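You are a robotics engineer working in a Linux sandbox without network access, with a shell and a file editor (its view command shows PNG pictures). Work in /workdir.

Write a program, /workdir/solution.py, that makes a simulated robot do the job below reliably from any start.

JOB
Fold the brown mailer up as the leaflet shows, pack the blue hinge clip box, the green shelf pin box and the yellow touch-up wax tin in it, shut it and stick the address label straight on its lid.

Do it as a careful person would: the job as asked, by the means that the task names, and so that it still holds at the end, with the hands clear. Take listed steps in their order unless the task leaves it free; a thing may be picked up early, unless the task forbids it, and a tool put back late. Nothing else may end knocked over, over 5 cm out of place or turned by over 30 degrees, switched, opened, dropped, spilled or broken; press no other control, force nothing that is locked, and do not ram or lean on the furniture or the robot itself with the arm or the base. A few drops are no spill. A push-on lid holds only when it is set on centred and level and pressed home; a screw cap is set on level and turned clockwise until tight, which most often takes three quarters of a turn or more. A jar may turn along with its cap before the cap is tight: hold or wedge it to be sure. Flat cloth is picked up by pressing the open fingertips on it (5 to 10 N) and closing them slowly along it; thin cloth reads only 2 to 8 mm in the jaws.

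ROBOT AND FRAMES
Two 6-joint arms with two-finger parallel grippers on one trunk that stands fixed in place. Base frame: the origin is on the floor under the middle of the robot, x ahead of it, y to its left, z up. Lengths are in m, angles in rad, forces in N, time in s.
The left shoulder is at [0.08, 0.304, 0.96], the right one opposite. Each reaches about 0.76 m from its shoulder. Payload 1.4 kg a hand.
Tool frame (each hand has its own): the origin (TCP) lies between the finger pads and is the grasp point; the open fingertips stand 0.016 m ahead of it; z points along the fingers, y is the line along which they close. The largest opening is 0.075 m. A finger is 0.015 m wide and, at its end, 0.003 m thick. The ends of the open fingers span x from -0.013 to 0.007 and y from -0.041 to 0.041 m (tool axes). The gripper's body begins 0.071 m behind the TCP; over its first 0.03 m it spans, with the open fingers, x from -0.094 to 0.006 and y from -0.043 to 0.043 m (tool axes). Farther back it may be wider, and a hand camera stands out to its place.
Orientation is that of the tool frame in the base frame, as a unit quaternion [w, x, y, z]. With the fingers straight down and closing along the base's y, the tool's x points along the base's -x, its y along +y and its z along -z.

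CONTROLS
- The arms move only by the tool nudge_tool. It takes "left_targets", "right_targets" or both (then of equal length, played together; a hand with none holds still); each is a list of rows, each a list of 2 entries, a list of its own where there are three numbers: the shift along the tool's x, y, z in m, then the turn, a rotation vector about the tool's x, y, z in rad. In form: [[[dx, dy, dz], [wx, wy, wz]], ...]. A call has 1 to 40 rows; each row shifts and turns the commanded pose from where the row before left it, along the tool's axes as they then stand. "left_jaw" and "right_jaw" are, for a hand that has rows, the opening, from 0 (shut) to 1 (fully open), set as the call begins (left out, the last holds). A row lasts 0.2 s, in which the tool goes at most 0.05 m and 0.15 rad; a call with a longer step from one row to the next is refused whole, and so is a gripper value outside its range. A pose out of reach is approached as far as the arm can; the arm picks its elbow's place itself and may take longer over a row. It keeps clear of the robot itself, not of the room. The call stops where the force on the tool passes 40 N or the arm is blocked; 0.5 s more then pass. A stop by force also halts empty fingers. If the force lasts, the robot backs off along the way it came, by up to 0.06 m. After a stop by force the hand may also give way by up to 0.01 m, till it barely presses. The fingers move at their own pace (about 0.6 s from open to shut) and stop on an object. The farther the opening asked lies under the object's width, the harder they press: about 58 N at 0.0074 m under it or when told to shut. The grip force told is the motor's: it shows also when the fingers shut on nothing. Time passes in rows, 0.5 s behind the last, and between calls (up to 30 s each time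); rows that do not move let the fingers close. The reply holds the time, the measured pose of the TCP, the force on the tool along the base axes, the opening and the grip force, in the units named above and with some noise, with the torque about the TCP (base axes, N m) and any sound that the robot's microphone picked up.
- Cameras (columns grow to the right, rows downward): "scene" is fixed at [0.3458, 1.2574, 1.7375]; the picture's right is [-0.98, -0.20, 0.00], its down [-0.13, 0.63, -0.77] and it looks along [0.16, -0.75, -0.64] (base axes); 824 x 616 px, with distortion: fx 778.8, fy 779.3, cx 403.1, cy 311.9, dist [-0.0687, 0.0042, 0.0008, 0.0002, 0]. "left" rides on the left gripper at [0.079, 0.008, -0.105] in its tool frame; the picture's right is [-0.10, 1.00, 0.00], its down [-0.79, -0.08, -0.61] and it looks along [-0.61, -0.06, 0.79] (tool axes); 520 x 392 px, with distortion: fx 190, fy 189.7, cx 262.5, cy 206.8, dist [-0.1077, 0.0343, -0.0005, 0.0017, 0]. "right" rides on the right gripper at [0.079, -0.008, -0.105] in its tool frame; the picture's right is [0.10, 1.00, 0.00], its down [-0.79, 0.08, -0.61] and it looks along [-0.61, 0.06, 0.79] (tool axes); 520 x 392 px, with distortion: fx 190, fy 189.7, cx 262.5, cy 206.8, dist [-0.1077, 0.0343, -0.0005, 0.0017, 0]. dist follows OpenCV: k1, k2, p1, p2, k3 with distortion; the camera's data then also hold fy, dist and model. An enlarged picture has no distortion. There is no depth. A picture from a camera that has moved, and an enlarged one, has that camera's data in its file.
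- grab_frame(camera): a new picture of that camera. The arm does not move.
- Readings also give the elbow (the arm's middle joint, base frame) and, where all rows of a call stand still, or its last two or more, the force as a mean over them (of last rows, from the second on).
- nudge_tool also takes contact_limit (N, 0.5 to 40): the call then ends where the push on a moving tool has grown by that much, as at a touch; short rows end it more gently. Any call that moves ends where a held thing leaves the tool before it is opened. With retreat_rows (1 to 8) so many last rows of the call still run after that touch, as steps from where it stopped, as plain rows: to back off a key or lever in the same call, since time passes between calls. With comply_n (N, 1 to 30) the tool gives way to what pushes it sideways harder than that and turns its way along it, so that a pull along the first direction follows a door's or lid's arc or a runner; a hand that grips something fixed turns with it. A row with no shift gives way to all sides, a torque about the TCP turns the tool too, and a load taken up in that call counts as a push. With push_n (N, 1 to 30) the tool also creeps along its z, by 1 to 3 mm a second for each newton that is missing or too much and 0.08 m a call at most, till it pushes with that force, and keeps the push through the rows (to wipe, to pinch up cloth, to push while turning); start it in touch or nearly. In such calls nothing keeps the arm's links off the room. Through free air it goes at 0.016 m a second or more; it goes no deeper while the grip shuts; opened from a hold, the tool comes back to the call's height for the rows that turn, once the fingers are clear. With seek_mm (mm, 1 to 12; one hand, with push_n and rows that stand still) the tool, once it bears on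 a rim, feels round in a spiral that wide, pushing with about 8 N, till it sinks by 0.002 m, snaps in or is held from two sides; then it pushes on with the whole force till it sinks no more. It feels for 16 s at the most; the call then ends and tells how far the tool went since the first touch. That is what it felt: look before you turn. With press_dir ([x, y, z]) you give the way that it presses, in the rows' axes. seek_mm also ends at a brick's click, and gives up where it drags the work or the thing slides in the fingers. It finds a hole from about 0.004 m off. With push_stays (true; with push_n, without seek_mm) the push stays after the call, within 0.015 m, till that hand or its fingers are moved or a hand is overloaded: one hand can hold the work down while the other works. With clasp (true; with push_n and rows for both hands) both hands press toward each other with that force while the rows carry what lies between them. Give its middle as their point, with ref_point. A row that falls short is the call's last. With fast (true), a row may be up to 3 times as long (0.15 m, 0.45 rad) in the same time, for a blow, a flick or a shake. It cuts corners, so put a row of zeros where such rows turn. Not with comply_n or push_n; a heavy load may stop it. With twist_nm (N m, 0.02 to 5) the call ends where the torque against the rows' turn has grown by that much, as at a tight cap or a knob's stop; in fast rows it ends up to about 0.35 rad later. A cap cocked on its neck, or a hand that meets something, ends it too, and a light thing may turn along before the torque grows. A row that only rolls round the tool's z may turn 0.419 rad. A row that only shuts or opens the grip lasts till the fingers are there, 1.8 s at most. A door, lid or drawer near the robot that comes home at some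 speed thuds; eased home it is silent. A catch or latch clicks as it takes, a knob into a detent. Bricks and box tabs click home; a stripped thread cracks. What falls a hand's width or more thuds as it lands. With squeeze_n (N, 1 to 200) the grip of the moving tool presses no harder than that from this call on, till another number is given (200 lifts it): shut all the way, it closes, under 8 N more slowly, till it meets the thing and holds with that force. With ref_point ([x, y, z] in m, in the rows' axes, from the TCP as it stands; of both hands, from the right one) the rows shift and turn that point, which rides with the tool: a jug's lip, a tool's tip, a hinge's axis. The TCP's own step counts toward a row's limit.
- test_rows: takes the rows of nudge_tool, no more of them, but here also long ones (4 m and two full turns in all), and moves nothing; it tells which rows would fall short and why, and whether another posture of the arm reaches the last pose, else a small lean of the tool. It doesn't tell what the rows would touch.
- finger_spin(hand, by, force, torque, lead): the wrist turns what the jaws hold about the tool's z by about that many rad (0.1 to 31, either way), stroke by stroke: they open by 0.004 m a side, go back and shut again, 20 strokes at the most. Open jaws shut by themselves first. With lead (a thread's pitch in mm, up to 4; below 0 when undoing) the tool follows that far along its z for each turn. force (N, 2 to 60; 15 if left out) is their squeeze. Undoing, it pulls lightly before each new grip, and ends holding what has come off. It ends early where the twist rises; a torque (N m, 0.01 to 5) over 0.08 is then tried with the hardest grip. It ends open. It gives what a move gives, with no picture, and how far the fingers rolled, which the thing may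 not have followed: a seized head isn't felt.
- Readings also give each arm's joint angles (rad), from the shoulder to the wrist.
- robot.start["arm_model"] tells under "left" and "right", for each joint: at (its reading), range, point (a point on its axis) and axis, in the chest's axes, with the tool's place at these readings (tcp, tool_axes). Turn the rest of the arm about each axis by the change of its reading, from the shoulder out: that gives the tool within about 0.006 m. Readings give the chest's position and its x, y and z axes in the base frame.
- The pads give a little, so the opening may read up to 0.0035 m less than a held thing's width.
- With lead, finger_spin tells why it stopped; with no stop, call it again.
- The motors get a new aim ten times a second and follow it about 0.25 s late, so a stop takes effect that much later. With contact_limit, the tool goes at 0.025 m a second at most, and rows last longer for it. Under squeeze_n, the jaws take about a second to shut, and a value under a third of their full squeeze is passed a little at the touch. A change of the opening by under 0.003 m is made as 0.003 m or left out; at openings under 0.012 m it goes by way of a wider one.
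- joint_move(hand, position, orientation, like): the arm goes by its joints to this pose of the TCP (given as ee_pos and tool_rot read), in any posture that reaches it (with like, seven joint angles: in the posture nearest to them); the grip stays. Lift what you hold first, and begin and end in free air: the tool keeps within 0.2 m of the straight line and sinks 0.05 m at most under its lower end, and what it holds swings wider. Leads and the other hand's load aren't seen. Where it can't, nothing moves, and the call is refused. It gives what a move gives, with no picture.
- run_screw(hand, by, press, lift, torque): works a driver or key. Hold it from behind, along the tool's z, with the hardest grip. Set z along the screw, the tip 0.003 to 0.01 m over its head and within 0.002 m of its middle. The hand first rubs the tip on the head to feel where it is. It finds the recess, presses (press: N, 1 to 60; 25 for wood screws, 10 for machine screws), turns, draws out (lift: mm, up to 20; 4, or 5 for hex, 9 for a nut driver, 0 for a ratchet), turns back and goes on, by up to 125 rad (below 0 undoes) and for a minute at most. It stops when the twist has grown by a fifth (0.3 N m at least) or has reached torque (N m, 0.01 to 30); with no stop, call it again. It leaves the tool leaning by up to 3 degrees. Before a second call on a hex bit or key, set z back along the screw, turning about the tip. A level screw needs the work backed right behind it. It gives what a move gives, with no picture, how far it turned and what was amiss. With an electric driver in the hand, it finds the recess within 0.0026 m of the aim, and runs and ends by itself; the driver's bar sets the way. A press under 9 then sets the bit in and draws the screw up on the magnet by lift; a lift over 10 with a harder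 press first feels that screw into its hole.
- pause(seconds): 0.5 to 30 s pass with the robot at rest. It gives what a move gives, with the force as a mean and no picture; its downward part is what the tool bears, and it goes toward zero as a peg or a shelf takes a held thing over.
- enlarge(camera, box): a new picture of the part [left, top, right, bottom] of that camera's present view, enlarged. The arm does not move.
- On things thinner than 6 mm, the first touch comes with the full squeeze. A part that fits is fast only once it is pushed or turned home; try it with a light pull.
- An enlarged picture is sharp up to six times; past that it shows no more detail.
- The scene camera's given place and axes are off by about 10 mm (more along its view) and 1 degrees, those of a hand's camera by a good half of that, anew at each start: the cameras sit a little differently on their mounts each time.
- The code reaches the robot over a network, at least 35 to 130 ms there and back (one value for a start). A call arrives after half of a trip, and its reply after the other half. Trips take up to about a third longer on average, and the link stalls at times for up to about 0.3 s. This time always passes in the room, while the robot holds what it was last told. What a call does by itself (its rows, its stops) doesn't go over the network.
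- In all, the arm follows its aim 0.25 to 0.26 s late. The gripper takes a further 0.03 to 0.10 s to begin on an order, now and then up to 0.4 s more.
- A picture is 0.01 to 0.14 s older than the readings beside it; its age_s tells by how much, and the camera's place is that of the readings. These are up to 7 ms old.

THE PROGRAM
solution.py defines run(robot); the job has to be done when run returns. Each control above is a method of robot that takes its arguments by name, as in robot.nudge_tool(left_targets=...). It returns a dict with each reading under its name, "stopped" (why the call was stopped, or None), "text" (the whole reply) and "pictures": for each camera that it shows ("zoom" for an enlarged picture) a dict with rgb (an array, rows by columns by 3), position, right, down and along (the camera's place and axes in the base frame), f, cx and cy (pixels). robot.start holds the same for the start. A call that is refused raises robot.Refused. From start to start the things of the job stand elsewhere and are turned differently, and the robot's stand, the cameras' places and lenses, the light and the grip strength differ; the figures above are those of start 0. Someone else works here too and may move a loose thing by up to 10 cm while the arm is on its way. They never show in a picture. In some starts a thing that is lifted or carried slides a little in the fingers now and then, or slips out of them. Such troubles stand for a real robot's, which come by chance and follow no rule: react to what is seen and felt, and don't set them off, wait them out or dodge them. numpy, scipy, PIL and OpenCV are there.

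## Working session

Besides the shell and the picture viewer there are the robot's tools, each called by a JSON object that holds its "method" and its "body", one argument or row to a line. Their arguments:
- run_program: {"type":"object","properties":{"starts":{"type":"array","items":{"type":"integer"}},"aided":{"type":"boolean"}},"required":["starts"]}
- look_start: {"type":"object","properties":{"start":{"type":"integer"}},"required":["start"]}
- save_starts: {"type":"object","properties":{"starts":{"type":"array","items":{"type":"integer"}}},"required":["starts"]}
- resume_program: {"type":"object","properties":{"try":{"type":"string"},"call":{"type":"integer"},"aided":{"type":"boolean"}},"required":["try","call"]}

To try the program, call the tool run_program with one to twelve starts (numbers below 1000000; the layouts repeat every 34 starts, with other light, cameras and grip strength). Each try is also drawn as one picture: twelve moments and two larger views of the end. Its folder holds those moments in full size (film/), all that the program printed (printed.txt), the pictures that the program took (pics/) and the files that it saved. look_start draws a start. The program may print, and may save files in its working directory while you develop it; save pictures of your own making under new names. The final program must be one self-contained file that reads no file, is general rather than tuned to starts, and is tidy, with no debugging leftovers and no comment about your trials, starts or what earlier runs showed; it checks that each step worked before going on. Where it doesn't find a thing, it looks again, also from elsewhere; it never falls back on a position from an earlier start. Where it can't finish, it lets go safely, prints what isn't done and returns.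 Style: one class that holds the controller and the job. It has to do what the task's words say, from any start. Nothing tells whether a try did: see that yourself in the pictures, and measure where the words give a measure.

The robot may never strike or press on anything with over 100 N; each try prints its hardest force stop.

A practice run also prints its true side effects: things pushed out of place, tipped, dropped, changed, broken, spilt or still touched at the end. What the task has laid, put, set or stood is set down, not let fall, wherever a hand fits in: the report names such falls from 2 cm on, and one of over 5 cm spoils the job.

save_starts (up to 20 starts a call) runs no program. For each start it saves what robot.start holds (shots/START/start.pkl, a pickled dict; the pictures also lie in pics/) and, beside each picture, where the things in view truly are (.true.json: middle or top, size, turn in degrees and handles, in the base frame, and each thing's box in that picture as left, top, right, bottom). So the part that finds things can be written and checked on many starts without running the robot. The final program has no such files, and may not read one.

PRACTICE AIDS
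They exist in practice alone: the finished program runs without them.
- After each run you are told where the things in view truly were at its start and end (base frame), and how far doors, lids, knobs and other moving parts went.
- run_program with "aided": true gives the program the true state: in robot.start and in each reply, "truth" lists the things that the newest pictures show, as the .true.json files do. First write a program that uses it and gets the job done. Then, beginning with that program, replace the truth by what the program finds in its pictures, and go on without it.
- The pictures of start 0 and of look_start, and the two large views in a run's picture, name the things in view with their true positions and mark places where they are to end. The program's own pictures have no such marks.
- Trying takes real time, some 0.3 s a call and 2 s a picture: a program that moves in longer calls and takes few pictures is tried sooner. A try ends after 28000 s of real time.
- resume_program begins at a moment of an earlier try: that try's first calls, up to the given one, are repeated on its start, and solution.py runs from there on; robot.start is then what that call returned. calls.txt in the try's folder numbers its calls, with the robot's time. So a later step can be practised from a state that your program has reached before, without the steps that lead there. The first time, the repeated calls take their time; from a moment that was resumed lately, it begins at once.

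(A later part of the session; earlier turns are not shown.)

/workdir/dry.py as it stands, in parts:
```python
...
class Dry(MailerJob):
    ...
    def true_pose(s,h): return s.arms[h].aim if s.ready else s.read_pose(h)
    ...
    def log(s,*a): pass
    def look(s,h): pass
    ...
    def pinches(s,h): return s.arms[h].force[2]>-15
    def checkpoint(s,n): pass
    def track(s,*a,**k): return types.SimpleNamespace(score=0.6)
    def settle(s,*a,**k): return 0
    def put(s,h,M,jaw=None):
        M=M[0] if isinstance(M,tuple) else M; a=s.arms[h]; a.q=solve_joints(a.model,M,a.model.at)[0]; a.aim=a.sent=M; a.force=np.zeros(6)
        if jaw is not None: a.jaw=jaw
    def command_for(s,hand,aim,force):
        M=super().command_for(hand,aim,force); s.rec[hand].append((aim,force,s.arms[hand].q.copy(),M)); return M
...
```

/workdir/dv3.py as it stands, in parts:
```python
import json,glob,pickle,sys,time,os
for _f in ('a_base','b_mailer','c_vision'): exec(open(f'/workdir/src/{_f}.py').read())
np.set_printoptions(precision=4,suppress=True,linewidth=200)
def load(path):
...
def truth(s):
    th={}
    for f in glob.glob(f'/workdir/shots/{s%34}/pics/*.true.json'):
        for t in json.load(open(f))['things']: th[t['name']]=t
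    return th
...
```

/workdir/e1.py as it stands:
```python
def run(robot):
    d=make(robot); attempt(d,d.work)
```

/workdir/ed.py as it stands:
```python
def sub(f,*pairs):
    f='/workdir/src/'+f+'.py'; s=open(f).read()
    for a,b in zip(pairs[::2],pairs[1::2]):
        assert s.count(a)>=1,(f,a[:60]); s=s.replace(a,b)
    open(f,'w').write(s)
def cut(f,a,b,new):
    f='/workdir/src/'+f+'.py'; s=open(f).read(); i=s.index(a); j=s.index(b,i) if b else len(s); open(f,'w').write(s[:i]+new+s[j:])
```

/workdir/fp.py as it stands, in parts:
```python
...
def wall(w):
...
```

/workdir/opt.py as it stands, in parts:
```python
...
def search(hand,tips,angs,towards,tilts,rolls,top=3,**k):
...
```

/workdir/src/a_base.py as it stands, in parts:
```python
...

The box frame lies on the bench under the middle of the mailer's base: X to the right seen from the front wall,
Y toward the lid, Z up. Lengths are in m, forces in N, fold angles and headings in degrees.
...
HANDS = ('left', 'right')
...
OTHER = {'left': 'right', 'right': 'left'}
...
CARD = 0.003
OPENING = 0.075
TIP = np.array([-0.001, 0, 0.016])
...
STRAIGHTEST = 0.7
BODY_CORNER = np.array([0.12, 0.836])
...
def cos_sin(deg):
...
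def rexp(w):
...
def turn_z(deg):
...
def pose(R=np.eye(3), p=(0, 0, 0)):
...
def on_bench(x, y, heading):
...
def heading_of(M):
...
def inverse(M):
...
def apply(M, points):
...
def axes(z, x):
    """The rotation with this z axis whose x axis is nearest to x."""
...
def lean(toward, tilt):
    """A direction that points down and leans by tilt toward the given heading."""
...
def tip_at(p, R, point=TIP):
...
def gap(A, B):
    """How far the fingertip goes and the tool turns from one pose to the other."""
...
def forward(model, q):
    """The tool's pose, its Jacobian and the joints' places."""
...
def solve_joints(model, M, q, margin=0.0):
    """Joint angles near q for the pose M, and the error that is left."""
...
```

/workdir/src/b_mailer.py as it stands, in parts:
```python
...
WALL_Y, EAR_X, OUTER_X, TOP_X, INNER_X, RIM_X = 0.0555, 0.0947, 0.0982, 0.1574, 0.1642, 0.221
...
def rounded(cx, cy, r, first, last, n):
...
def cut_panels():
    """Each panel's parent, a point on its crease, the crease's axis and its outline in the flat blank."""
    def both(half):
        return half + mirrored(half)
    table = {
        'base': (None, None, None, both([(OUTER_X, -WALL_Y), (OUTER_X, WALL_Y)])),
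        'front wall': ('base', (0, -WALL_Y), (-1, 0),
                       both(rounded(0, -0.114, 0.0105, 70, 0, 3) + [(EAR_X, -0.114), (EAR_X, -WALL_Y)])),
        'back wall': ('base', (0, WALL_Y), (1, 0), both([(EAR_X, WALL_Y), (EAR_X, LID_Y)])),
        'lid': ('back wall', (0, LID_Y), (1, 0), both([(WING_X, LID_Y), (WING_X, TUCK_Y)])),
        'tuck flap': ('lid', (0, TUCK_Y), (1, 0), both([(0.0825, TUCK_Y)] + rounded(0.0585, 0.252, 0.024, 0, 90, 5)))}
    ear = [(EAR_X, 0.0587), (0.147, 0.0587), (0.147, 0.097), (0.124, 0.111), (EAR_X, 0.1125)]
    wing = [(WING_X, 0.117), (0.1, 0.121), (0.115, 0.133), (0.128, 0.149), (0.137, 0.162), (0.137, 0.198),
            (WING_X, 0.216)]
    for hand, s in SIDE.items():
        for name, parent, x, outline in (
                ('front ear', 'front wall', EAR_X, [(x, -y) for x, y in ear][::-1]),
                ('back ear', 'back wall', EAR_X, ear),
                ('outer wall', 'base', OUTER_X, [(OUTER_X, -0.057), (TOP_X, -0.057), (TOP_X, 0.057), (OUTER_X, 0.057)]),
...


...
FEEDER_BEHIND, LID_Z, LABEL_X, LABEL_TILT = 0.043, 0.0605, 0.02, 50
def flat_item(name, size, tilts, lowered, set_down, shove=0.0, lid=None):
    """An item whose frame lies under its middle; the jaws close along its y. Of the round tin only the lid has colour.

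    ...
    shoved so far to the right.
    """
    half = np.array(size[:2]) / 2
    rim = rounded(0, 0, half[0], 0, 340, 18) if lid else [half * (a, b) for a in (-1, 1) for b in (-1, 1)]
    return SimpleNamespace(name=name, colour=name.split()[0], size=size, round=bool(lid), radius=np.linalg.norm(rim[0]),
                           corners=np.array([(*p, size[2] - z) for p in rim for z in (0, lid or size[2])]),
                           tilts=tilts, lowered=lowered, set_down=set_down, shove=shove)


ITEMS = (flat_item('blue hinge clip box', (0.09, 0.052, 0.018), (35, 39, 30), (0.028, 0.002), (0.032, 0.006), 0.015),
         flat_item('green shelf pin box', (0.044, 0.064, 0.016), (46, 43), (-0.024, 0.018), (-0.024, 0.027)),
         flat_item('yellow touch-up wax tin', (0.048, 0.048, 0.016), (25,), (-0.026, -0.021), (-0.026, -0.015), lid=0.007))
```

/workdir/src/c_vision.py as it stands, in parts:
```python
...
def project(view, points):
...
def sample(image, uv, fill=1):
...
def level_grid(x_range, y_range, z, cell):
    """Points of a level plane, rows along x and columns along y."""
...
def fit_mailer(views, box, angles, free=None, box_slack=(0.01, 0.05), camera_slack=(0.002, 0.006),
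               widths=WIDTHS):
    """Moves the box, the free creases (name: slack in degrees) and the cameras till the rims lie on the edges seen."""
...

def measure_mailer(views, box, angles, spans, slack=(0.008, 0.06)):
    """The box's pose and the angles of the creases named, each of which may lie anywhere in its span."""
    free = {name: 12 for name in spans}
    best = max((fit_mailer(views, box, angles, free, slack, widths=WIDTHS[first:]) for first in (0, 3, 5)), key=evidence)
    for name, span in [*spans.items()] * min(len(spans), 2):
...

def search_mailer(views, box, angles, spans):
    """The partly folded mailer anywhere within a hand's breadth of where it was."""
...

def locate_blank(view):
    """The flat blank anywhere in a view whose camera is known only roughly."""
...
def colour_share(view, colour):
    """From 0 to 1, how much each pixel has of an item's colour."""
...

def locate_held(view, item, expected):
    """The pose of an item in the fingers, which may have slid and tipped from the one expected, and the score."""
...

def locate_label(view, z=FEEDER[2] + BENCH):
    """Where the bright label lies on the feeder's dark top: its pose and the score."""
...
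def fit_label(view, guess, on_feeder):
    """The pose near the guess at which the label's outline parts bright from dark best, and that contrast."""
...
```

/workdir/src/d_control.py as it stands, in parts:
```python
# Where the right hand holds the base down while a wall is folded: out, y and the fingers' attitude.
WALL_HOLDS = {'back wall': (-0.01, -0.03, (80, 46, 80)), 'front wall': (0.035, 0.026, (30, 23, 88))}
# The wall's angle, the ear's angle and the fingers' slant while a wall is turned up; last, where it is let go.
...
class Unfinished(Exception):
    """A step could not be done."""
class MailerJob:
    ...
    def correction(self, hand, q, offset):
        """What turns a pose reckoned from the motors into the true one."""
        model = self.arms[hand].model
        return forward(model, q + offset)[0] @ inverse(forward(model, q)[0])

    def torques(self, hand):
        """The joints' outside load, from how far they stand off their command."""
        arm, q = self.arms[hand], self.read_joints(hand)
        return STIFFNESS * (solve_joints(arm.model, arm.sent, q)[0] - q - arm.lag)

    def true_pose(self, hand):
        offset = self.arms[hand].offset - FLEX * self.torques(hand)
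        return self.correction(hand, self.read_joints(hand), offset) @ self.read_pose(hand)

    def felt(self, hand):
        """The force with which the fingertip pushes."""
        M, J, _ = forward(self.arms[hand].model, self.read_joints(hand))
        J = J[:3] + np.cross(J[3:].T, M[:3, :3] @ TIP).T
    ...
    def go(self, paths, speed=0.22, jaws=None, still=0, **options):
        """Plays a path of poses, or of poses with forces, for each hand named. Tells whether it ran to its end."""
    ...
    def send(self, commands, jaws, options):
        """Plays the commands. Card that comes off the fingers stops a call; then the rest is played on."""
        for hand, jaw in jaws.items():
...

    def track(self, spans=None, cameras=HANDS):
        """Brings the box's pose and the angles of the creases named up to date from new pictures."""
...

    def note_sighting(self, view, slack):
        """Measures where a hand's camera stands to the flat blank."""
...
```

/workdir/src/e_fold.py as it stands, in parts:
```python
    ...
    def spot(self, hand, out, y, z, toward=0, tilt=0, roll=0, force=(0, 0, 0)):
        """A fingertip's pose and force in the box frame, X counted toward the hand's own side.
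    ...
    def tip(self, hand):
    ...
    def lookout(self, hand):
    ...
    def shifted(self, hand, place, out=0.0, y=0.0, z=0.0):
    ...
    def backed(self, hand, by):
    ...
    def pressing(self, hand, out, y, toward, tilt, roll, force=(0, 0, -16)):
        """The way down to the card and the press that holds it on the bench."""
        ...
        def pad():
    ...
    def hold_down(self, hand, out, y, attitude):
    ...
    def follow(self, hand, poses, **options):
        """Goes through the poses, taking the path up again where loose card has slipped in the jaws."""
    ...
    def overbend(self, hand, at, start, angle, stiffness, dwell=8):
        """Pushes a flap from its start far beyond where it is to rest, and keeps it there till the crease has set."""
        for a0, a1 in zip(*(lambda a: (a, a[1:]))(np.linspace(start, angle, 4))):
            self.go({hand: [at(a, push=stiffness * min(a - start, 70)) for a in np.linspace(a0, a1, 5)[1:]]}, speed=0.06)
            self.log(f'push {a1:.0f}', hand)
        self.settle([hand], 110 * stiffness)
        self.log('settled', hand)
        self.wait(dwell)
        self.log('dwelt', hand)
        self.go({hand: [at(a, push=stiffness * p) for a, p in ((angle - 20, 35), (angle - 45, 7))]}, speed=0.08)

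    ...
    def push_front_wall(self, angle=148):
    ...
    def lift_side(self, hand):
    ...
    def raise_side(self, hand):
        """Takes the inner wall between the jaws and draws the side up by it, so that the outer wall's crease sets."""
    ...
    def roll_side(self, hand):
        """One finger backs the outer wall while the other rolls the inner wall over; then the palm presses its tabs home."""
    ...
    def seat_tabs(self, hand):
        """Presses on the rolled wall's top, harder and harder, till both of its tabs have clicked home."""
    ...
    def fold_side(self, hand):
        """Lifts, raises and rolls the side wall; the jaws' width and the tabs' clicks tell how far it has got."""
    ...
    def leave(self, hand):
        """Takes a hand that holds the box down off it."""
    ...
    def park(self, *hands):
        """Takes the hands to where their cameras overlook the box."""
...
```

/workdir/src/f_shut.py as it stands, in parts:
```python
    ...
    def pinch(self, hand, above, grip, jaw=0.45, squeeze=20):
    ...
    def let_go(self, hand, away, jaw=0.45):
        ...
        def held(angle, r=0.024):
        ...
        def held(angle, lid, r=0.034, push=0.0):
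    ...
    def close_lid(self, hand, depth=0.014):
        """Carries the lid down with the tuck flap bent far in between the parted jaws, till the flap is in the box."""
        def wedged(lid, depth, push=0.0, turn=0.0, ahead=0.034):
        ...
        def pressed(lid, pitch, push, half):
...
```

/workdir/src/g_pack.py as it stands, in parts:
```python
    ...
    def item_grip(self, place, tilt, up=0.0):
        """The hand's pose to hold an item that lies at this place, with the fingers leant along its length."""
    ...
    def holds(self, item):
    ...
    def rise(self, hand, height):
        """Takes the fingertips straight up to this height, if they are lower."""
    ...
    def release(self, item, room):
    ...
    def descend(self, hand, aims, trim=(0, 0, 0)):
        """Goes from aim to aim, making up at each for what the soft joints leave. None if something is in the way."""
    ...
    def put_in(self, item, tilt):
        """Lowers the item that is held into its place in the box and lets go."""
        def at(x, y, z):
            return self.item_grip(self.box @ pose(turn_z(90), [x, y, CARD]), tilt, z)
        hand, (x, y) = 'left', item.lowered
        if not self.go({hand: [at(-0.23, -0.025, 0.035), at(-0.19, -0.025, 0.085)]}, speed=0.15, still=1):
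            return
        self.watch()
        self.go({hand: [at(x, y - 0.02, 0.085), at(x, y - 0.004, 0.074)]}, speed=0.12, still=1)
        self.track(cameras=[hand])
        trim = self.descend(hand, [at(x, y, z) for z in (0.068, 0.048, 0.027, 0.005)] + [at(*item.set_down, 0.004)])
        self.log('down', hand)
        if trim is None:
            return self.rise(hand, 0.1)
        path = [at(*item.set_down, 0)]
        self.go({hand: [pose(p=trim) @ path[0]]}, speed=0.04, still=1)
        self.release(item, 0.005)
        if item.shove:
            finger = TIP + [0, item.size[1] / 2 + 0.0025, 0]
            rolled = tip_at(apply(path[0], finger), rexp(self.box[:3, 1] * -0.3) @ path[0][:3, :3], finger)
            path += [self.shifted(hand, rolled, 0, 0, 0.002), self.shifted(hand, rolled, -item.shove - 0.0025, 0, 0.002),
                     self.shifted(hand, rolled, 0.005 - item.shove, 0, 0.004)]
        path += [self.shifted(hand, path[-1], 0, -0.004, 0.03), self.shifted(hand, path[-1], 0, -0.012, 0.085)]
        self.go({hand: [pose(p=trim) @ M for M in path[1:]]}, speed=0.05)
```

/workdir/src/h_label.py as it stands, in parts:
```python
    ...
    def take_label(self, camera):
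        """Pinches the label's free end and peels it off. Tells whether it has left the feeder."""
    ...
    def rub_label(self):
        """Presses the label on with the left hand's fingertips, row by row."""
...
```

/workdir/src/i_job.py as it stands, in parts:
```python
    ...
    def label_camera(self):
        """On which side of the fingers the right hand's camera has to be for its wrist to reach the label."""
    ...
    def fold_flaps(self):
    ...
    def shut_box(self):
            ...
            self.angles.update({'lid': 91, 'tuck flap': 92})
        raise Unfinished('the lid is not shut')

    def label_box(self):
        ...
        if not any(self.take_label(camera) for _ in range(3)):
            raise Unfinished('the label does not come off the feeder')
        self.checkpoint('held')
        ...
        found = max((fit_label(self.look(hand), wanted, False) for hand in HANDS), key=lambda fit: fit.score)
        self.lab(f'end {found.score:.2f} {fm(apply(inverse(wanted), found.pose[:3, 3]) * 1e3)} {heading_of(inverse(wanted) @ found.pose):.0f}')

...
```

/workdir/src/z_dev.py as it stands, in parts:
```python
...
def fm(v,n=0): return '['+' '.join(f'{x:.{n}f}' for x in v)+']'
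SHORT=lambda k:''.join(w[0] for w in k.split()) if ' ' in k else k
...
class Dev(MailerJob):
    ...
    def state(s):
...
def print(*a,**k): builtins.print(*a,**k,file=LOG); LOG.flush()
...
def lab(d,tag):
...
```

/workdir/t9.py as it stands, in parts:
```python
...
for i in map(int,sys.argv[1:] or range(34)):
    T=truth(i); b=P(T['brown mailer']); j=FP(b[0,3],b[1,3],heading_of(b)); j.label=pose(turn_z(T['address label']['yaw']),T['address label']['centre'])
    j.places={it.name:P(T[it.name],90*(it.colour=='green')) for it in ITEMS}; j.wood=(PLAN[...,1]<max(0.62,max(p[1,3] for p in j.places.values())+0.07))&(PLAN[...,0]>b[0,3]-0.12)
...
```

```bash
cd /workdir && python3 - <<'E'
from ed import *
# ---- vision
sub('c_vision','''def measure_mailer(views, box, angles, spans, slack=(0.008, 0.06)):
    """The box's pose and the angles of the creases named, each of which may lie anywhere in its span."""
    free = {name: 12 for name in spans}
''','''def measure_mailer(views, box, angles, spans, guess=(), slack=(0.008, 0.06)):
    """The box's pose and the angles of the creases named, each of which lies near its guess or anywhere in its span."""
    free, angles = {**dict.fromkeys(guess, 6), **dict.fromkeys(spans, 12)}, {**angles, **dict(guess)}
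''')
cut('c_vision','def search_mailer','def locate_blank','''def search_mailer(views, box, angles):
    """The pose of the partly folded mailer, anywhere within a hand's breadth of where it was."""
    shifts = [(x, y) for x in np.arange(-0.1, 0.11, 0.025) for y in np.arange(-0.1, 0.11, 0.025) if np.hypot(x, y) < 0.115]
    starts = [pose(p=[*shift, 0]) @ box @ pose(turn_z(turn)) for shift in shifts for turn in (0, -20, 20)]
    fits = [fit_mailer(views, start, angles, None, (0.03, 0.25), widths=(12, 7, 4, 1.5)) for start in starts]
    return max(fits, key=evidence).box


def shows_items(views, box):
    """Whether blue or green is to be seen through the top of the box."""
    top = apply(box, level_grid((-0.08, 0.08), (-0.045, 0.045), LID_Z, 0.003))
    return any((sample(colour_share(view, colour), project(view, top), 0) > 0.5).mean() > 0.03
               for view in views for colour in ('blue', 'green'))


''')
cut('c_vision','def locate_held','def locate_label','')
# ---- control
cut('d_control','    def track(self','    def note_sighting','''    def measure(self, views, box, spans, guesses):
        """Takes up the box's pose and fold angles from the views, if one of the guesses fits them."""
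        fit = max((measure_mailer(views, box, self.angles, spans or {}, guess) for guess in guesses), key=evidence)
        if fit.score > 0.45:
            self.box, self.angles = fit.box, fit.angles
        self.fit = fit
        return fit.score > 0.45

    def track(self, spans=None, cameras=HANDS, guesses=((),)):
        """Brings the box's pose and the angles of the creases named up to date from new pictures."""
        return self.measure([self.look(camera) for camera in cameras], self.box, spans, guesses)

    def watch(self, spans=None, cameras=HANDS, guesses=((),)):
        """Tracks the box; where it is not seen in its place, both hands look for it from above."""
        if self.track(spans, cameras, guesses):
            return
        for out, height in ((0.2, 0.22), (0.16, 0.26), (0.26, 0.2)):
            self.park(*HANDS)
            self.go({hand: [self.spot(hand, out, -0.06, height, 20, 15, 30)] for hand in HANDS}, still=2)
            views = [self.look(hand) for hand in HANDS]
            if self.measure(views, search_mailer(views, self.box, {**self.angles, **dict(guesses[0])}), spans, guesses):
                self.park(*HANDS)
                self.track(spans, HANDS, guesses)
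                return
        raise Unfinished('the mailer is not to be seen')

''')
sub('d_control','''        """Plays the commands. Card that comes off the fingers stops a call; then the rest is played on."""''',
'''        """Plays the commands. Where card coming off the fingers or a resting hand stops a call, the rest is played on."""''',
'''            row = re.search(r'stopped in row (\\d+)', reply['text'])
            if 'left the tool' in self.trouble and not self.carrying and slips < 4:
''','''            row = re.search(r'stopped in row (\\d+) \\((\\w+) hand', reply['text'])
            if slips < 4 and (('left the tool' in self.trouble and not self.carrying) or (row and row[2] in resting)):
''')
sub('z_dev','''    def track(s,*a,**k):
        f=super().track(*a,**k); free=(a[0] if a else k.get('free')) or {}
        print(f"{s.n:3d} track {f.score:.2f} n{f.count:.0f}",' '.join(f'{SHORT(n)}:{f.angles.get(n,0):.0f}' for n in free),'|',s.state()); return f
    def recognise(s,g,free,*a,**k):
        f=super().recognise(g,free,*a,**k); print(f"{s.n:3d} recog",' '.join(f'{SHORT(n)}:{f.get(n,0):.0f}' for n in free),'|',s.state()); return f
''','''    def measure(s,views,box,spans,guesses):
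        ok=super().measure(views,box,spans,guesses); f=s.fit; g=list(guesses[0])
        print(f"{s.n:3d} {'recog' if g else 'track'} {f.score:.2f} n{f.count:.0f}",' '.join(f'{SHORT(n)}:{f.angles.get(n,0):.0f}' for n in dict.fromkeys([*(spans or {}),*g])),'|',s.state()); return ok
''',"""F{fm(s.box[:3,:3].T@F)}\"""","""F{fm(s.box[:3,:3].T@F)} f{max(np.linalg.norm(s.reading[x+'_force']) for x in HANDS):.0f}\"""",
"not in('robot','survey','sightings','views')","not in('robot','survey','sightings','views','fit')")
cut('z_dev','def hlog','def lab2','')
# ---- folding
sub('e_fold','''        self.go(paths, speed=0.07, still=1)
        self.settle(HANDS, 7, 2, 0.006, (1, 1, 0))
        self.box = goal
        for h in HANDS: self.log('dragged', h)
        self.go({h: [at(h, goal, CARD), at(h, goal, 0.02), at(h, goal, 0.13)] for h in HANDS}, still=1)
''','''        if self.go(paths, speed=0.07, still=1):
            self.settle(HANDS, 7, 2, 0.006, (1, 1, 0))
        tips = np.array([apply(self.true_pose(h), TIP)[:2] for h in HANDS])
        turn = np.angle(complex(*(tips[0] - tips[1])) / complex(*(points['left'] - points['right'])), deg=True)
        self.box = on_bench(*tips.mean(0), turn)
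        for h in HANDS: self.log('dragged', h)
        self.go({h: [at(h, self.box, z) for z in (CARD, 0.02, 0.13)] for h in HANDS}, still=1)
''','''        for _ in range(7):
            far, turn''','''        for _ in range(9):
            far, turn''',
'''        return self.spot(hand, 0.13, -0.03, 0.16, 20, 22, 30)
''','''        if self.angles['left outer wall'] > 80:
            return self.spot(hand, 0.21, -0.01, 0.18, 15, 20, 25)
        return self.spot(hand, 0.13, -0.03, 0.16, 20, 22, 30)
''',
'''        radius = np.clip(pad()[0], width - 0.006, width + 0.006)
''','''        if pad()[0] < width - 0.012:
            self.go({hand: [at(width + 0.009, 0.003)]}, speed=0.05)
            return
        radius = np.clip(pad()[0], width - 0.006, width + 0.006)
''',
'''        ear = f'left {wall.split()[0]} ear'
        for _ in range(9):
            angle = self.angles[wall]
            if angle > 73:
''','''        ear, pushes = f'left {wall.split()[0]} ear', 0
        for _ in range(12):
            angle = self.angles[wall]
            if angle > 85.5 - 4 * max(pushes - 1, 0):
''','''                    (self.push_back_wall if wall == 'back wall' else self.push_front_wall)()
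''','''                    (self.push_back_wall if wall == 'back wall' else self.push_front_wall)()
                    pushes += 1
''',
'''    def overbend(self, hand, at, start, angle, stiffness, dwell=8):
        """Pushes a flap from its start far beyond where it is to rest, and keeps it there till the crease has set."""
        for a0, a1 in zip(*(lambda a: (a, a[1:]))(np.linspace(start, angle, 4))):
            self.go({hand: [at(a, push=stiffness * min(a - start, 70)) for a in np.linspace(a0, a1, 5)[1:]]}, speed=0.06)
            self.log(f'push {a1:.0f}', hand)
        self.settle([hand], 110 * stiffness)
        self.log('settled', hand)
''','''    def overbend(self, hand, at, start, angle, stiffness, dwell, firm=0):
        """Pushes a flap from its start far beyond where it is to rest, and keeps it there till the crease has set."""
        self.go({hand: [at(a, push=stiffness * min(a - start, 70)) for a in np.linspace(start, angle, 13)[1:]]}, speed=0.06)
        self.settle([hand], 110 * stiffness)
        self.log('settled', hand)
        if firm:
            (aim, way), force = at(angle, push=1), self.arms[hand].force[:3]
            self.go({hand: [(aim, force + way * (firm - force @ way))]}, still=1)
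''',"self.overbend(hand, at, start, angle, 0.075)","self.overbend(hand, at, start, angle, 0.075, 15, 15)",
"self.overbend(hand, at, start, angle, 0.07)","self.overbend(hand, at, start, angle, 0.07, 15, 15)",
"def push_back_wall(self, angle=148)","def push_back_wall(self, angle=150)","def push_front_wall(self, angle=148)","def push_front_wall(self, angle=152)",
"y, z = WALL_Y + 0.046 * c + (off + 0.007) * s, CARD / 2 + 0.046 * s","y, z = WALL_Y + 0.048 * c + (off + 0.007) * s, CARD / 2 + 0.048 * s",
'''    def raise_side(self, hand):''','''    def raise_side(self, hand, jaw):''',
'''        def at(outer, inner, off=0.0, up=0.0, push=0.0):''','''        def at(outer, inner, off=0.0, up=0.0, push=0.0, half=0.0):''',
'''90 - inner, 15, (-push * s, 0, 0), -0.02)
        self.go({hand: [at(0, 42, 0.055, 0.07)]}, jaws={hand: 0.4})
        self.go({hand: [at(0, 42, 0.052, -0.008), at(0, 42, 0.02, -0.008), at(4, 42, -0.005, -0.003)]}, speed=0.07)
        self.log('around', hand)
        self.go({hand: [at(6, 44)]}, jaws={hand: 0}, still=6, squeeze_n=20)
''','''90 - inner, 15, (-push * s, 0, 0), -0.02, half)
        wide = jaw * OPENING / 2 - 0.015
        first = (6 + 450 * wide, 44 + 180 * wide)
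        self.go({hand: [at(0, 42, 0.062, 0.07, half=wide)]}, jaws={hand: jaw})
        self.go({hand: [at(*u, half=wide) for u in ((0, 42, 0.06, -0.008), (0, 42, 0.02, -0.008), (4, 42, 0, -0.003))]}, speed=0.07)
        self.log('around', hand)
        self.go({hand: [at(*first)]}, jaws={hand: 0}, still=7, squeeze_n=20)
''','''        held = self.pinches(hand)
        if held:
            self.follow(hand, [at(*u, push=2.2) for u in np.linspace((6, 44), (88, 92), 7)[1:]], speed=0.1)''','''        if self.pinches(hand):
            self.follow(hand, [at(*u, push=2.2) for u in np.linspace(first, (88, 92), 7)[1:]], speed=0.1)''',
'''self.backed(hand, 0.05), z=0.03)]})
        return held
''','''self.backed(hand, 0.05), z=0.03)]})
''',
"opening, face, foot, clicks = 0.048, OUTER_X + CARD / 2, 0.09, self.clicks","opening, face, foot = 0.048, OUTER_X + CARD / 2, 0.09",
'''        for push in (8, 14, 19):
            if self.clicks - clicks >= 2 or''','''        for push in (8, 14, 19, 22):
            if self.clicks >= 2 or''',
'''speed=0.12)
        return self.clicks - clicks >= 2
''','''speed=0.12)
''','''        clicks = self.clicks
        for push in (3, 12, 19, 25, 31):
            self.go({hand: [at(0.063, push)]}, speed=0.03, still=2)
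            self.log(f'seat {push}', hand)
            if self.clicks - clicks >= 2 and push > 15:
                break
        self.go({hand: [at(0.063), at(0.09)]})
        return self.clicks - clicks >= 2
''','''        for push in (3, 12, 19, 25, 31):
            if self.clicks >= 2 or self.tip(hand)[2] < 0.052 or not self.go({hand: [at(0.063, push)]}, speed=0.03, still=2):
                break
            self.log(f'seat {push}', hand)
        self.go({hand: [at(0.063), at(0.09)]})
''')
cut('e_fold','    def fold_side','    def slide','''    def fold_side(self, hand):
        """Lifts, raises, rolls and seats the side wall, each as its state asks for, till both tabs have clicked."""
        names = [f'{hand} {part}' for part in ('outer wall', 'wall top', 'inner wall')]
        self.clicks = 0
        for attempt in range(12):
            if self.angles[names[0]] > 78:
                self.park(*HANDS)
                self.seat_tabs(hand)
                states = ROLLED_SIDE
            else:
                self.hold_down(OTHER[hand], 0.015, -0.01, (60, 29, 0))
                if self.angles[names[0]] > 33:
                    self.roll_side(hand)
                    states = ROLLED_SIDE + RAISED_SIDE
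                else:
                    self.lift_side(hand)
                    self.raise_side(hand, 1 if attempt in (2, 4, 5) else 0.7)
                    states = RAISED_SIDE
            self.park(hand)
            self.watch(None, [hand], [dict(zip(names, state)) for state in states])
            if self.clicks >= 2 and self.angles[names[0]] > 78:
                self.angles.update({**dict(zip(names, (90, 85, 95))), 'front wall': 89, 'back wall': 89,
                                    f'{hand} front ear': 90, f'{hand} back ear': 90})
                return self.park(*HANDS)
        raise Unfinished(f'the {hand} side wall is not locked')

''')
sub('d_control','''ASIDE_TILTS =''','''# The angles of a side's outer wall, top and inner wall that it may be left at.
ROLLED_SIDE = ((90, 80, 100), (58, 40, 65), (57, 54, 48))
RAISED_SIDE = ((50, 3, 9), (0, 4, 16))
# The lid's and the tuck flap's angles after a try to shut it.
OPEN_LID = ((18, 72), (2, 60), (36, 72), (54, 72))
# How the label may be taken: the camera's side, the fingers' skew and their tilt.
LABEL_GRIPS = ((1, 0, 50), (-1, 0, 50), (1, 20, 50), (-1, -20, 50), (1, 20, 42), (-1, -20, 42), (1, 32, 42), (1, 20, 35))
ASIDE_TILTS =''')
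# ---- shutting
sub('f_shut','''        self.go({}, jaws={hand: 0}, still=6, squeeze_n=squeeze)
''','''        self.go({}, jaws={hand: 0}, still=6, squeeze_n=squeeze)
        return self.pinches(hand)
''','''    def pinch(self, hand, above, grip, jaw=0.45, squeeze=20):
''','''    def pinch(self, hand, above, grip, jaw=0.45, squeeze=20):
        """Comes to the grip by way of the poses above it and shuts the jaws. Tells whether they hold card."""
''','''            self.pinch(hand, [self.shifted(hand, held(start, 0.075), z=z) for z in (0.06, 0.015)], held(start), 0.5)
''','''            above = [self.shifted(hand, held(start, 0.075), z=z) for z in (0.06, 0.015)]
            if not self.pinch(hand, above, held(start), 0.5):
                return self.let_go(hand, above[::-1])
''','''        self.pinch(hand, [held(start, lid, 0.075)], held(start, lid), 0.5, 30)
''','''        if not self.pinch(hand, [held(start, lid, 0.075)], held(start, lid), 0.5, 30):
            return self.let_go(hand, [held(start, lid, 0.075)])
''')
cut('f_shut',"        lid = self.angles['lid']\n        self.arms[hand].jaw = 0.038","        self.go({hand: [pressed(69",'''
        def lag(lid):
            """How far the fingertip trails its aim along the lid, and round the lid's crease."""
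            (c, s), (_, y, z) = cos_sin(lid), self.box[:3, :3].T @ (apply(self.true_pose(hand), TIP) - apply(self.arms[hand].aim, TIP))
            return z * c - y * s, y * c + z * s
        lid, turn = self.angles['lid'], 1.8
        self.arms[hand].jaw = 0.038 / OPENING
        before = wedged(lid, -0.06, ahead=0.031)
        self.go({hand: [before]}, jaws={hand: 0.038 / OPENING})
        entry = [wedged(lid, -0.03, ahead=0.031), wedged(lid + 5, 0, 3, ahead=0.033)]
        lid = min(lid + 12, 62)
        self.go({hand: entry + [wedged(lid, depth, 5.5)]}, speed=0.05, still=1)
        self.log('wedged', hand)
        if lag(lid)[0] > 0.012:
            self.go({hand: [before]}, speed=0.08)
            return
        for goal, push, opening in ((38, 5, 0.038), (54, 5, 0.042), (68, 3.5, 0.042), (68, 3.5, 0.042), (68, 3.5, 0.042)):
            if goal > lid or (goal == lid and lag(lid)[1] > 0.008):
                turn = np.clip(turn + 250 * (lag(lid)[1] - 0.004), 1.8, 7)
                self.arms[hand].jaw = opening / OPENING
                self.go({hand: [wedged(angle, depth, push, turn) for angle in np.linspace(lid, goal, 3)[1:]]}, speed=0.07,
                        jaws={hand: opening / OPENING}, still=int(goal == lid))
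                lid = goal
                self.log(f'moved {turn:.1f}', hand)
''')
# ---- packing
cut('g_pack','    def reachable','    def bearing','''    def leeway(self, hand, M):
        """How far the joints stay off their limits at this pose, and the arm off the robot's body, in rad or dm."""
        model = self.arms[hand].model
        q, error = solve_joints(model, M, model.at)
        places = forward(model, q)[2]
        balls = ((places[3], 0.108), (places[4], 0.114), (apply(M, [0.087, 0, -0.118]), 0.07), (apply(M, [-0.09, 0, -0.08]), 0.11))
        return -1 if error > 0.001 else min(
            *(q - model.limits[:, 0] - 0.08), *(model.limits[:, 1] - 0.08 - q), q[2] - STRAIGHTEST,
            *(10 * (np.linalg.norm(np.maximum(p[::2] - BODY_CORNER, 0)) - radius) for p, radius in balls))

    def reachable(self, hand, M):
        return self.leeway(hand, M) > 0

''')
cut('g_pack','    def descend',None,'''    def descend(self, hand, aims):
        """Goes from aim to aim, making up at each for what the soft joints leave. None if something is in the way."""
        trim = np.zeros(3)
        for aim in aims:
            for _ in range(3):
                moved = self.go({hand: [pose(p=trim) @ aim]}, speed=0.06, still=1)
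                off = apply(aim, TIP) - apply(self.true_pose(hand), TIP)
                print('     off', fm(self.box[:3,:3].T@off*1e3), 'trim', fm(self.box[:3,:3].T@trim*1e3))
                if not moved or off[2] < -0.007 or off[2] + trim[2] < -0.009:
                    return None
                if np.linalg.norm(off) < 0.002:
                    break
                trim = np.clip(trim + 0.7 * off, -0.012, 0.012)
        return trim

    def put_in(self, item, tilt):
        """Lowers the item that is held into the first of its berths that is free, and lets go."""
        def at(x, y, z):
            return self.item_grip(self.box @ pose(turn_z(90), [x, y, CARD]), tilt, z)
        hand, (x, y, *_) = 'left', item.berths[0]
        if not self.go({hand: [at(-0.23, -0.025, 0.035), at(-0.19, -0.025, 0.085)]}, speed=0.15, still=1):
            return
        self.watch()
        self.go({hand: [at(x, y - 0.02, 0.085), at(x, y - 0.004, 0.074)]}, speed=0.12, still=1)
        self.track(cameras=[hand])
        for x, y, floor, *end in item.berths:
            if not self.holds(item):
                return
            trim = self.descend(hand, [at(x, y, z) for z in (0.068, 0.048, 0.027, 0.005) if z > floor + 0.02]
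                                + [at(x, y, floor + 0.005)])
            self.log('down', hand)
            if trim is not None:
                break
            self.rise(hand, 0.08)
        else:
            return self.rise(hand, 0.1)
        path = [at(*end, floor)]
        self.go({hand: [pose(p=trim) @ M for M in (at(*end, floor + 0.004), path[0])]}, speed=0.03, still=2)
        self.log('set', hand)
        self.release(item, 0.005)
        if item.shove:
            finger = TIP + [0, item.size[1] / 2 + 0.0025, 0]
            rolled = tip_at(apply(path[0], finger), rexp(self.box[:3, 1] * -0.3) @ path[0][:3, :3], finger)
            path += [self.shifted(hand, rolled, 0, 0, 0.002), self.shifted(hand, rolled, -item.shove - 0.0025, 0, 0.002),
                     self.shifted(hand, rolled, 0.005 - item.shove, 0, 0.004)]
        path += [self.shifted(hand, path[-1], 0, -0.004, 0.03), self.shifted(hand, path[-1], 0, -0.012, 0.085)]
        self.go({hand: [pose(p=trim) @ M for M in path[1:]]}, speed=0.05)
''')
cut('b_mailer','def flat_item',None,'''def flat_item(name, size, tilts, berths, shove=0.0, lid=None):
    """An item whose frame lies under its middle; the jaws close along its y. Of the round tin only the lid has colour.

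    The fingers carry it into the box at one of the tilts. A berth tells the X and Y at which it is lowered, the height
    of what it comes to lie on, and the X and Y at which it is set down. It is then shoved so far to the right.
    """
    half = np.array(size[:2]) / 2
    rim = rounded(0, 0, half[0], 0, 340, 18) if lid else [half * (a, b) for a in (-1, 1) for b in (-1, 1)]
    return SimpleNamespace(name=name, colour=name.split()[0], size=size, round=bool(lid), radius=np.linalg.norm(rim[0]),
                           corners=np.array([(*p, size[2] - z) for p in rim for z in (0, lid or size[2])]),
                           tilts=tilts, berths=berths, shove=shove)


ITEMS = (flat_item('blue hinge clip box', (0.09, 0.052, 0.018), (35, 39, 30), shove=0.015, berths=(
             (0.028, 0.002, 0, 0.032, 0.006), (0.02, 0.007, 0, 0.032, 0.008), (0.02, -0.004, 0, 0.032, 0.002))),
         flat_item('green shelf pin box', (0.044, 0.064, 0.016), (46, 43), (
             (-0.025, 0.018, 0, -0.025, 0.034), (-0.031, 0.024, 0, -0.029, 0.034), (0.03, 0.018, 0.018, 0.03, 0.018))),
         flat_item('yellow touch-up wax tin', (0.048, 0.048, 0.016), (25,), lid=0.007, berths=(
             (-0.026, -0.021, 0, -0.026, -0.015), (-0.029, -0.026, 0, -0.029, -0.019),
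             (-0.026, -0.015, 0, -0.026, -0.012), (0.035, -0.018, 0.018, 0.035, -0.014))))


def label_attitude(camera, skew, tilt=LABEL_TILT):
    """The fingers' attitude in the label's frame."""
    return axes(lean(90, tilt), [camera, 0, 0]) @ rexp([0, np.radians(skew * camera), 0])

''')
sub('g_pack',"for z in (0.068, 0.048, 0.027, 0.005) if","for z in (0.068, 0.048, 0.027) if")
# ---- label
sub('h_label','def take_label(self, camera):','def take_label(self, grip):',
"self.label @ tip_at([0, y, z], axes(lean(90, LABEL_TILT), [camera, 0, 0]))","self.label @ tip_at([0, y, z], label_attitude(*grip))",
'def lay_label(self, camera):','def lay_label(self, grip):',
"axes(lean(90, LABEL_TILT), [camera, 0, 0]))","label_attitude(*grip[:2]))",
"        self.go({'right': [at(droop, 0.068, 0.06)]}, speed=0.12, still=1)\n        self.track(cameras=['left'])\n",
"        self.watch(cameras=['left'])\n        self.go({'right': [at(droop, 0.068, 0.06)]}, speed=0.12, still=1)\n        self.watch(cameras=['left'])\n")
cut('i_job','    def label_camera','    def in_the_way','''    def label_grip(self):
        """The plainest way to take the label that leaves the arm some leeway."""
        def leeway(grip):
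            return min(0.1, *(self.leeway('right', self.label @ tip_at([0, y, z], label_attitude(*grip)))
                              for y, z in ((-0.07, 0.09), (-0.055, 0), (-0.026, 0.004), (-0.01, 0.07))))
        return max(LABEL_GRIPS, key=leeway)

''')
sub('i_job',"-88 if self.label_camera() > 0 else -70","-88 if self.label_grip()[:2] == (1, 0) else -70",
"        self.go({'right': [self.spot('right', 0.2, -0.03, 0.18, 20, 22, 30)]})\n","",
"        self.watch({'lid': (-5, 25)})\n        for hand","        self.watch({'left wing': (-40, 120), 'right wing': (-40, 120), 'lid': (-3, 25)})\n        for hand",
"self.watch({name: (0, 130), 'lid': (-5, 25)}, [hand])","self.watch({name: (-40, 130), 'lid': (-3, 25)}, [hand])",
"for dwell in (6, 10, 14, 20):","for dwell in (6, 8, 12, 16, 20):",
"self.watch({'tuck flap': (0, 100), 'lid': (-5, 25)}, ['right'])","self.watch({'tuck flap': (0, 100), 'lid': (-3, 25)}, ['right'])")
cut('i_job','    def shut_box','    def work','''    def shut_box(self):
        self.fold_flaps()
        self.checkpoint('flaps')
        self.watch({'lid': (-3, 25)})
        for _ in range(5):
            self.go({'left': [self.spot('left', 0.25, -0.01, 0.16, 20, 22, 30)],
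                     'right': [self.spot('right', 0.1, -0.03, 0.24, 45, 35, 50)]})
            self.close_lid('right')
            self.park(*HANDS)
            still_open = shows_items([self.look(hand) for hand in HANDS], self.box)
            states = OPEN_LID if still_open else ((91, 90), (72, 100), *OPEN_LID[2:])
            self.watch(guesses=[{'lid': lid, 'tuck flap': tuck} for lid, tuck in states])
            if self.angles['lid'] > 86:
                self.angles.update({'lid': 91, 'tuck flap': 90})
                return
        raise Unfinished('the lid is not shut')

    def label_box(self):
        grip = self.label_grip()
        self.log(f'grip {grip}')
        if not any(self.take_label(grip) for _ in range(3)):
            raise Unfinished('the label does not come off the feeder')
        self.checkpoint('held')
        self.lay_label(grip)
        self.rub_label()
        self.park(*HANDS)
        self.watch()
        wanted = self.box @ pose(p=[LABEL_X, 0, LID_Z])
        found = max((fit_label(self.look(hand), wanted, False) for hand in HANDS), key=lambda fit: fit.score)
        self.lab(f'end {found.score:.2f} {fm(apply(inverse(wanted), found.pose[:3, 3]) * 1e3)} {heading_of(inverse(wanted) @ found.pose):.0f}')
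        if found.score < 0.08 or np.greater(gap(found.pose, wanted), (0.015, 0.14)).any():
            raise Unfinished('the label does not lie straight on the lid')

''')
E
cat > t11.py <<'E'
exec(open('dry.py').read())
import json
def truth(s):
    th={}
    for f in glob.glob(f'/workdir/shots/{s%34}/pics/*.true.json'):
        for t in json.load(open(f))['things']: th[t['name']]=t
    return th
o=[]
for s in range(34):
    t=truth(s)['address label']; j=Dry(); j.label=pose(turn_z(t['yaw']),t['centre']); g=j.label_grip()
    if g!=(1,0,50): o.append(f"{s}:{g} {min(j.leeway('right', j.label @ tip_at([0, y, z], label_attitude(*g))) for y, z in ((-0.07, 0.09), (-0.055, 0), (-0.026, 0.004), (-0.01, 0.07))):.2f}")
print(' | '.join(o))
for a in ({'back wall':52},):
    D=Dry(0.415,0.0,-87,a,quiet=True); D.put('left',D.lookout('left')); D.put('right',D.pressing('right',*WALL_HOLDS['front wall'][:2],*WALL_HOLDS['front wall'][2])[-1],0)
D=Dry(0.44,0.0,-88,{'back wall':88,'front wall':88,'left inner wall':20},quiet=True); D.put('left',D.spot('left',0.225,0,0.1,0,13,0)); D.put('right',D.lookout('right'))
for jaw in (0.7,1): D.raise_side('left',jaw)
E
python3 t11.py; ./mk e1.py; grep -h ' end ' runs/078_*/log.txt | cut -c1-150
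```

```text
0:(-1, 0, 50) 0.15 | 1:(1, 20, 42) 0.28 | 2:(-1, 0, 50) 0.44 | 3:(-1, -20, 50) 0.27 | 7:(-1, 0, 50) 0.24 | 8:(-1, 0, 50) 0.66 | 10:(1, 20, 50) 0.33 | 12:(-1, 0, 50) 0.11 | 13:(-1, 0, 50) 0.27 | 15:(1, 20, 50) 0.42 | 16:(-1, -20, 50) 0.29 | 17:(1, 20, 42) 0.12 | 18:(-1, 0, 50) 0.65 | 19:(1, 20, 35) 0.05 | 21:(-1, 0, 50) 0.15 | 27:(-1, 0, 50) 0.59 | 28:(-1, 0, 50) 0.52 | 29:(-1, 0, 50) 0.71 | 30:(1, 20, 50) 0.28 | 31:(-1, 0, 50) 0.58
 2 rows11 l[-179 -20 35] ltip-liw:-1 lfin-liw:-1
 9 rows11 l[-172 -20 43] ltip-liw:-1 lfin-liw:-1
541 end 0.23 [5 3 0] 1 label [24 2 60] yaw-1 tilt2 [58 62] l[-127 -28 161] r[134 -32 159]  dbox[-3 1 0]
712 end 0.08 [-5 -5 0] -17 label [82 -8 108] yaw11 tilt37 [81 136] l[-128 -38 158] r[134 -32 158]  dbox[-4 7 -0]
```

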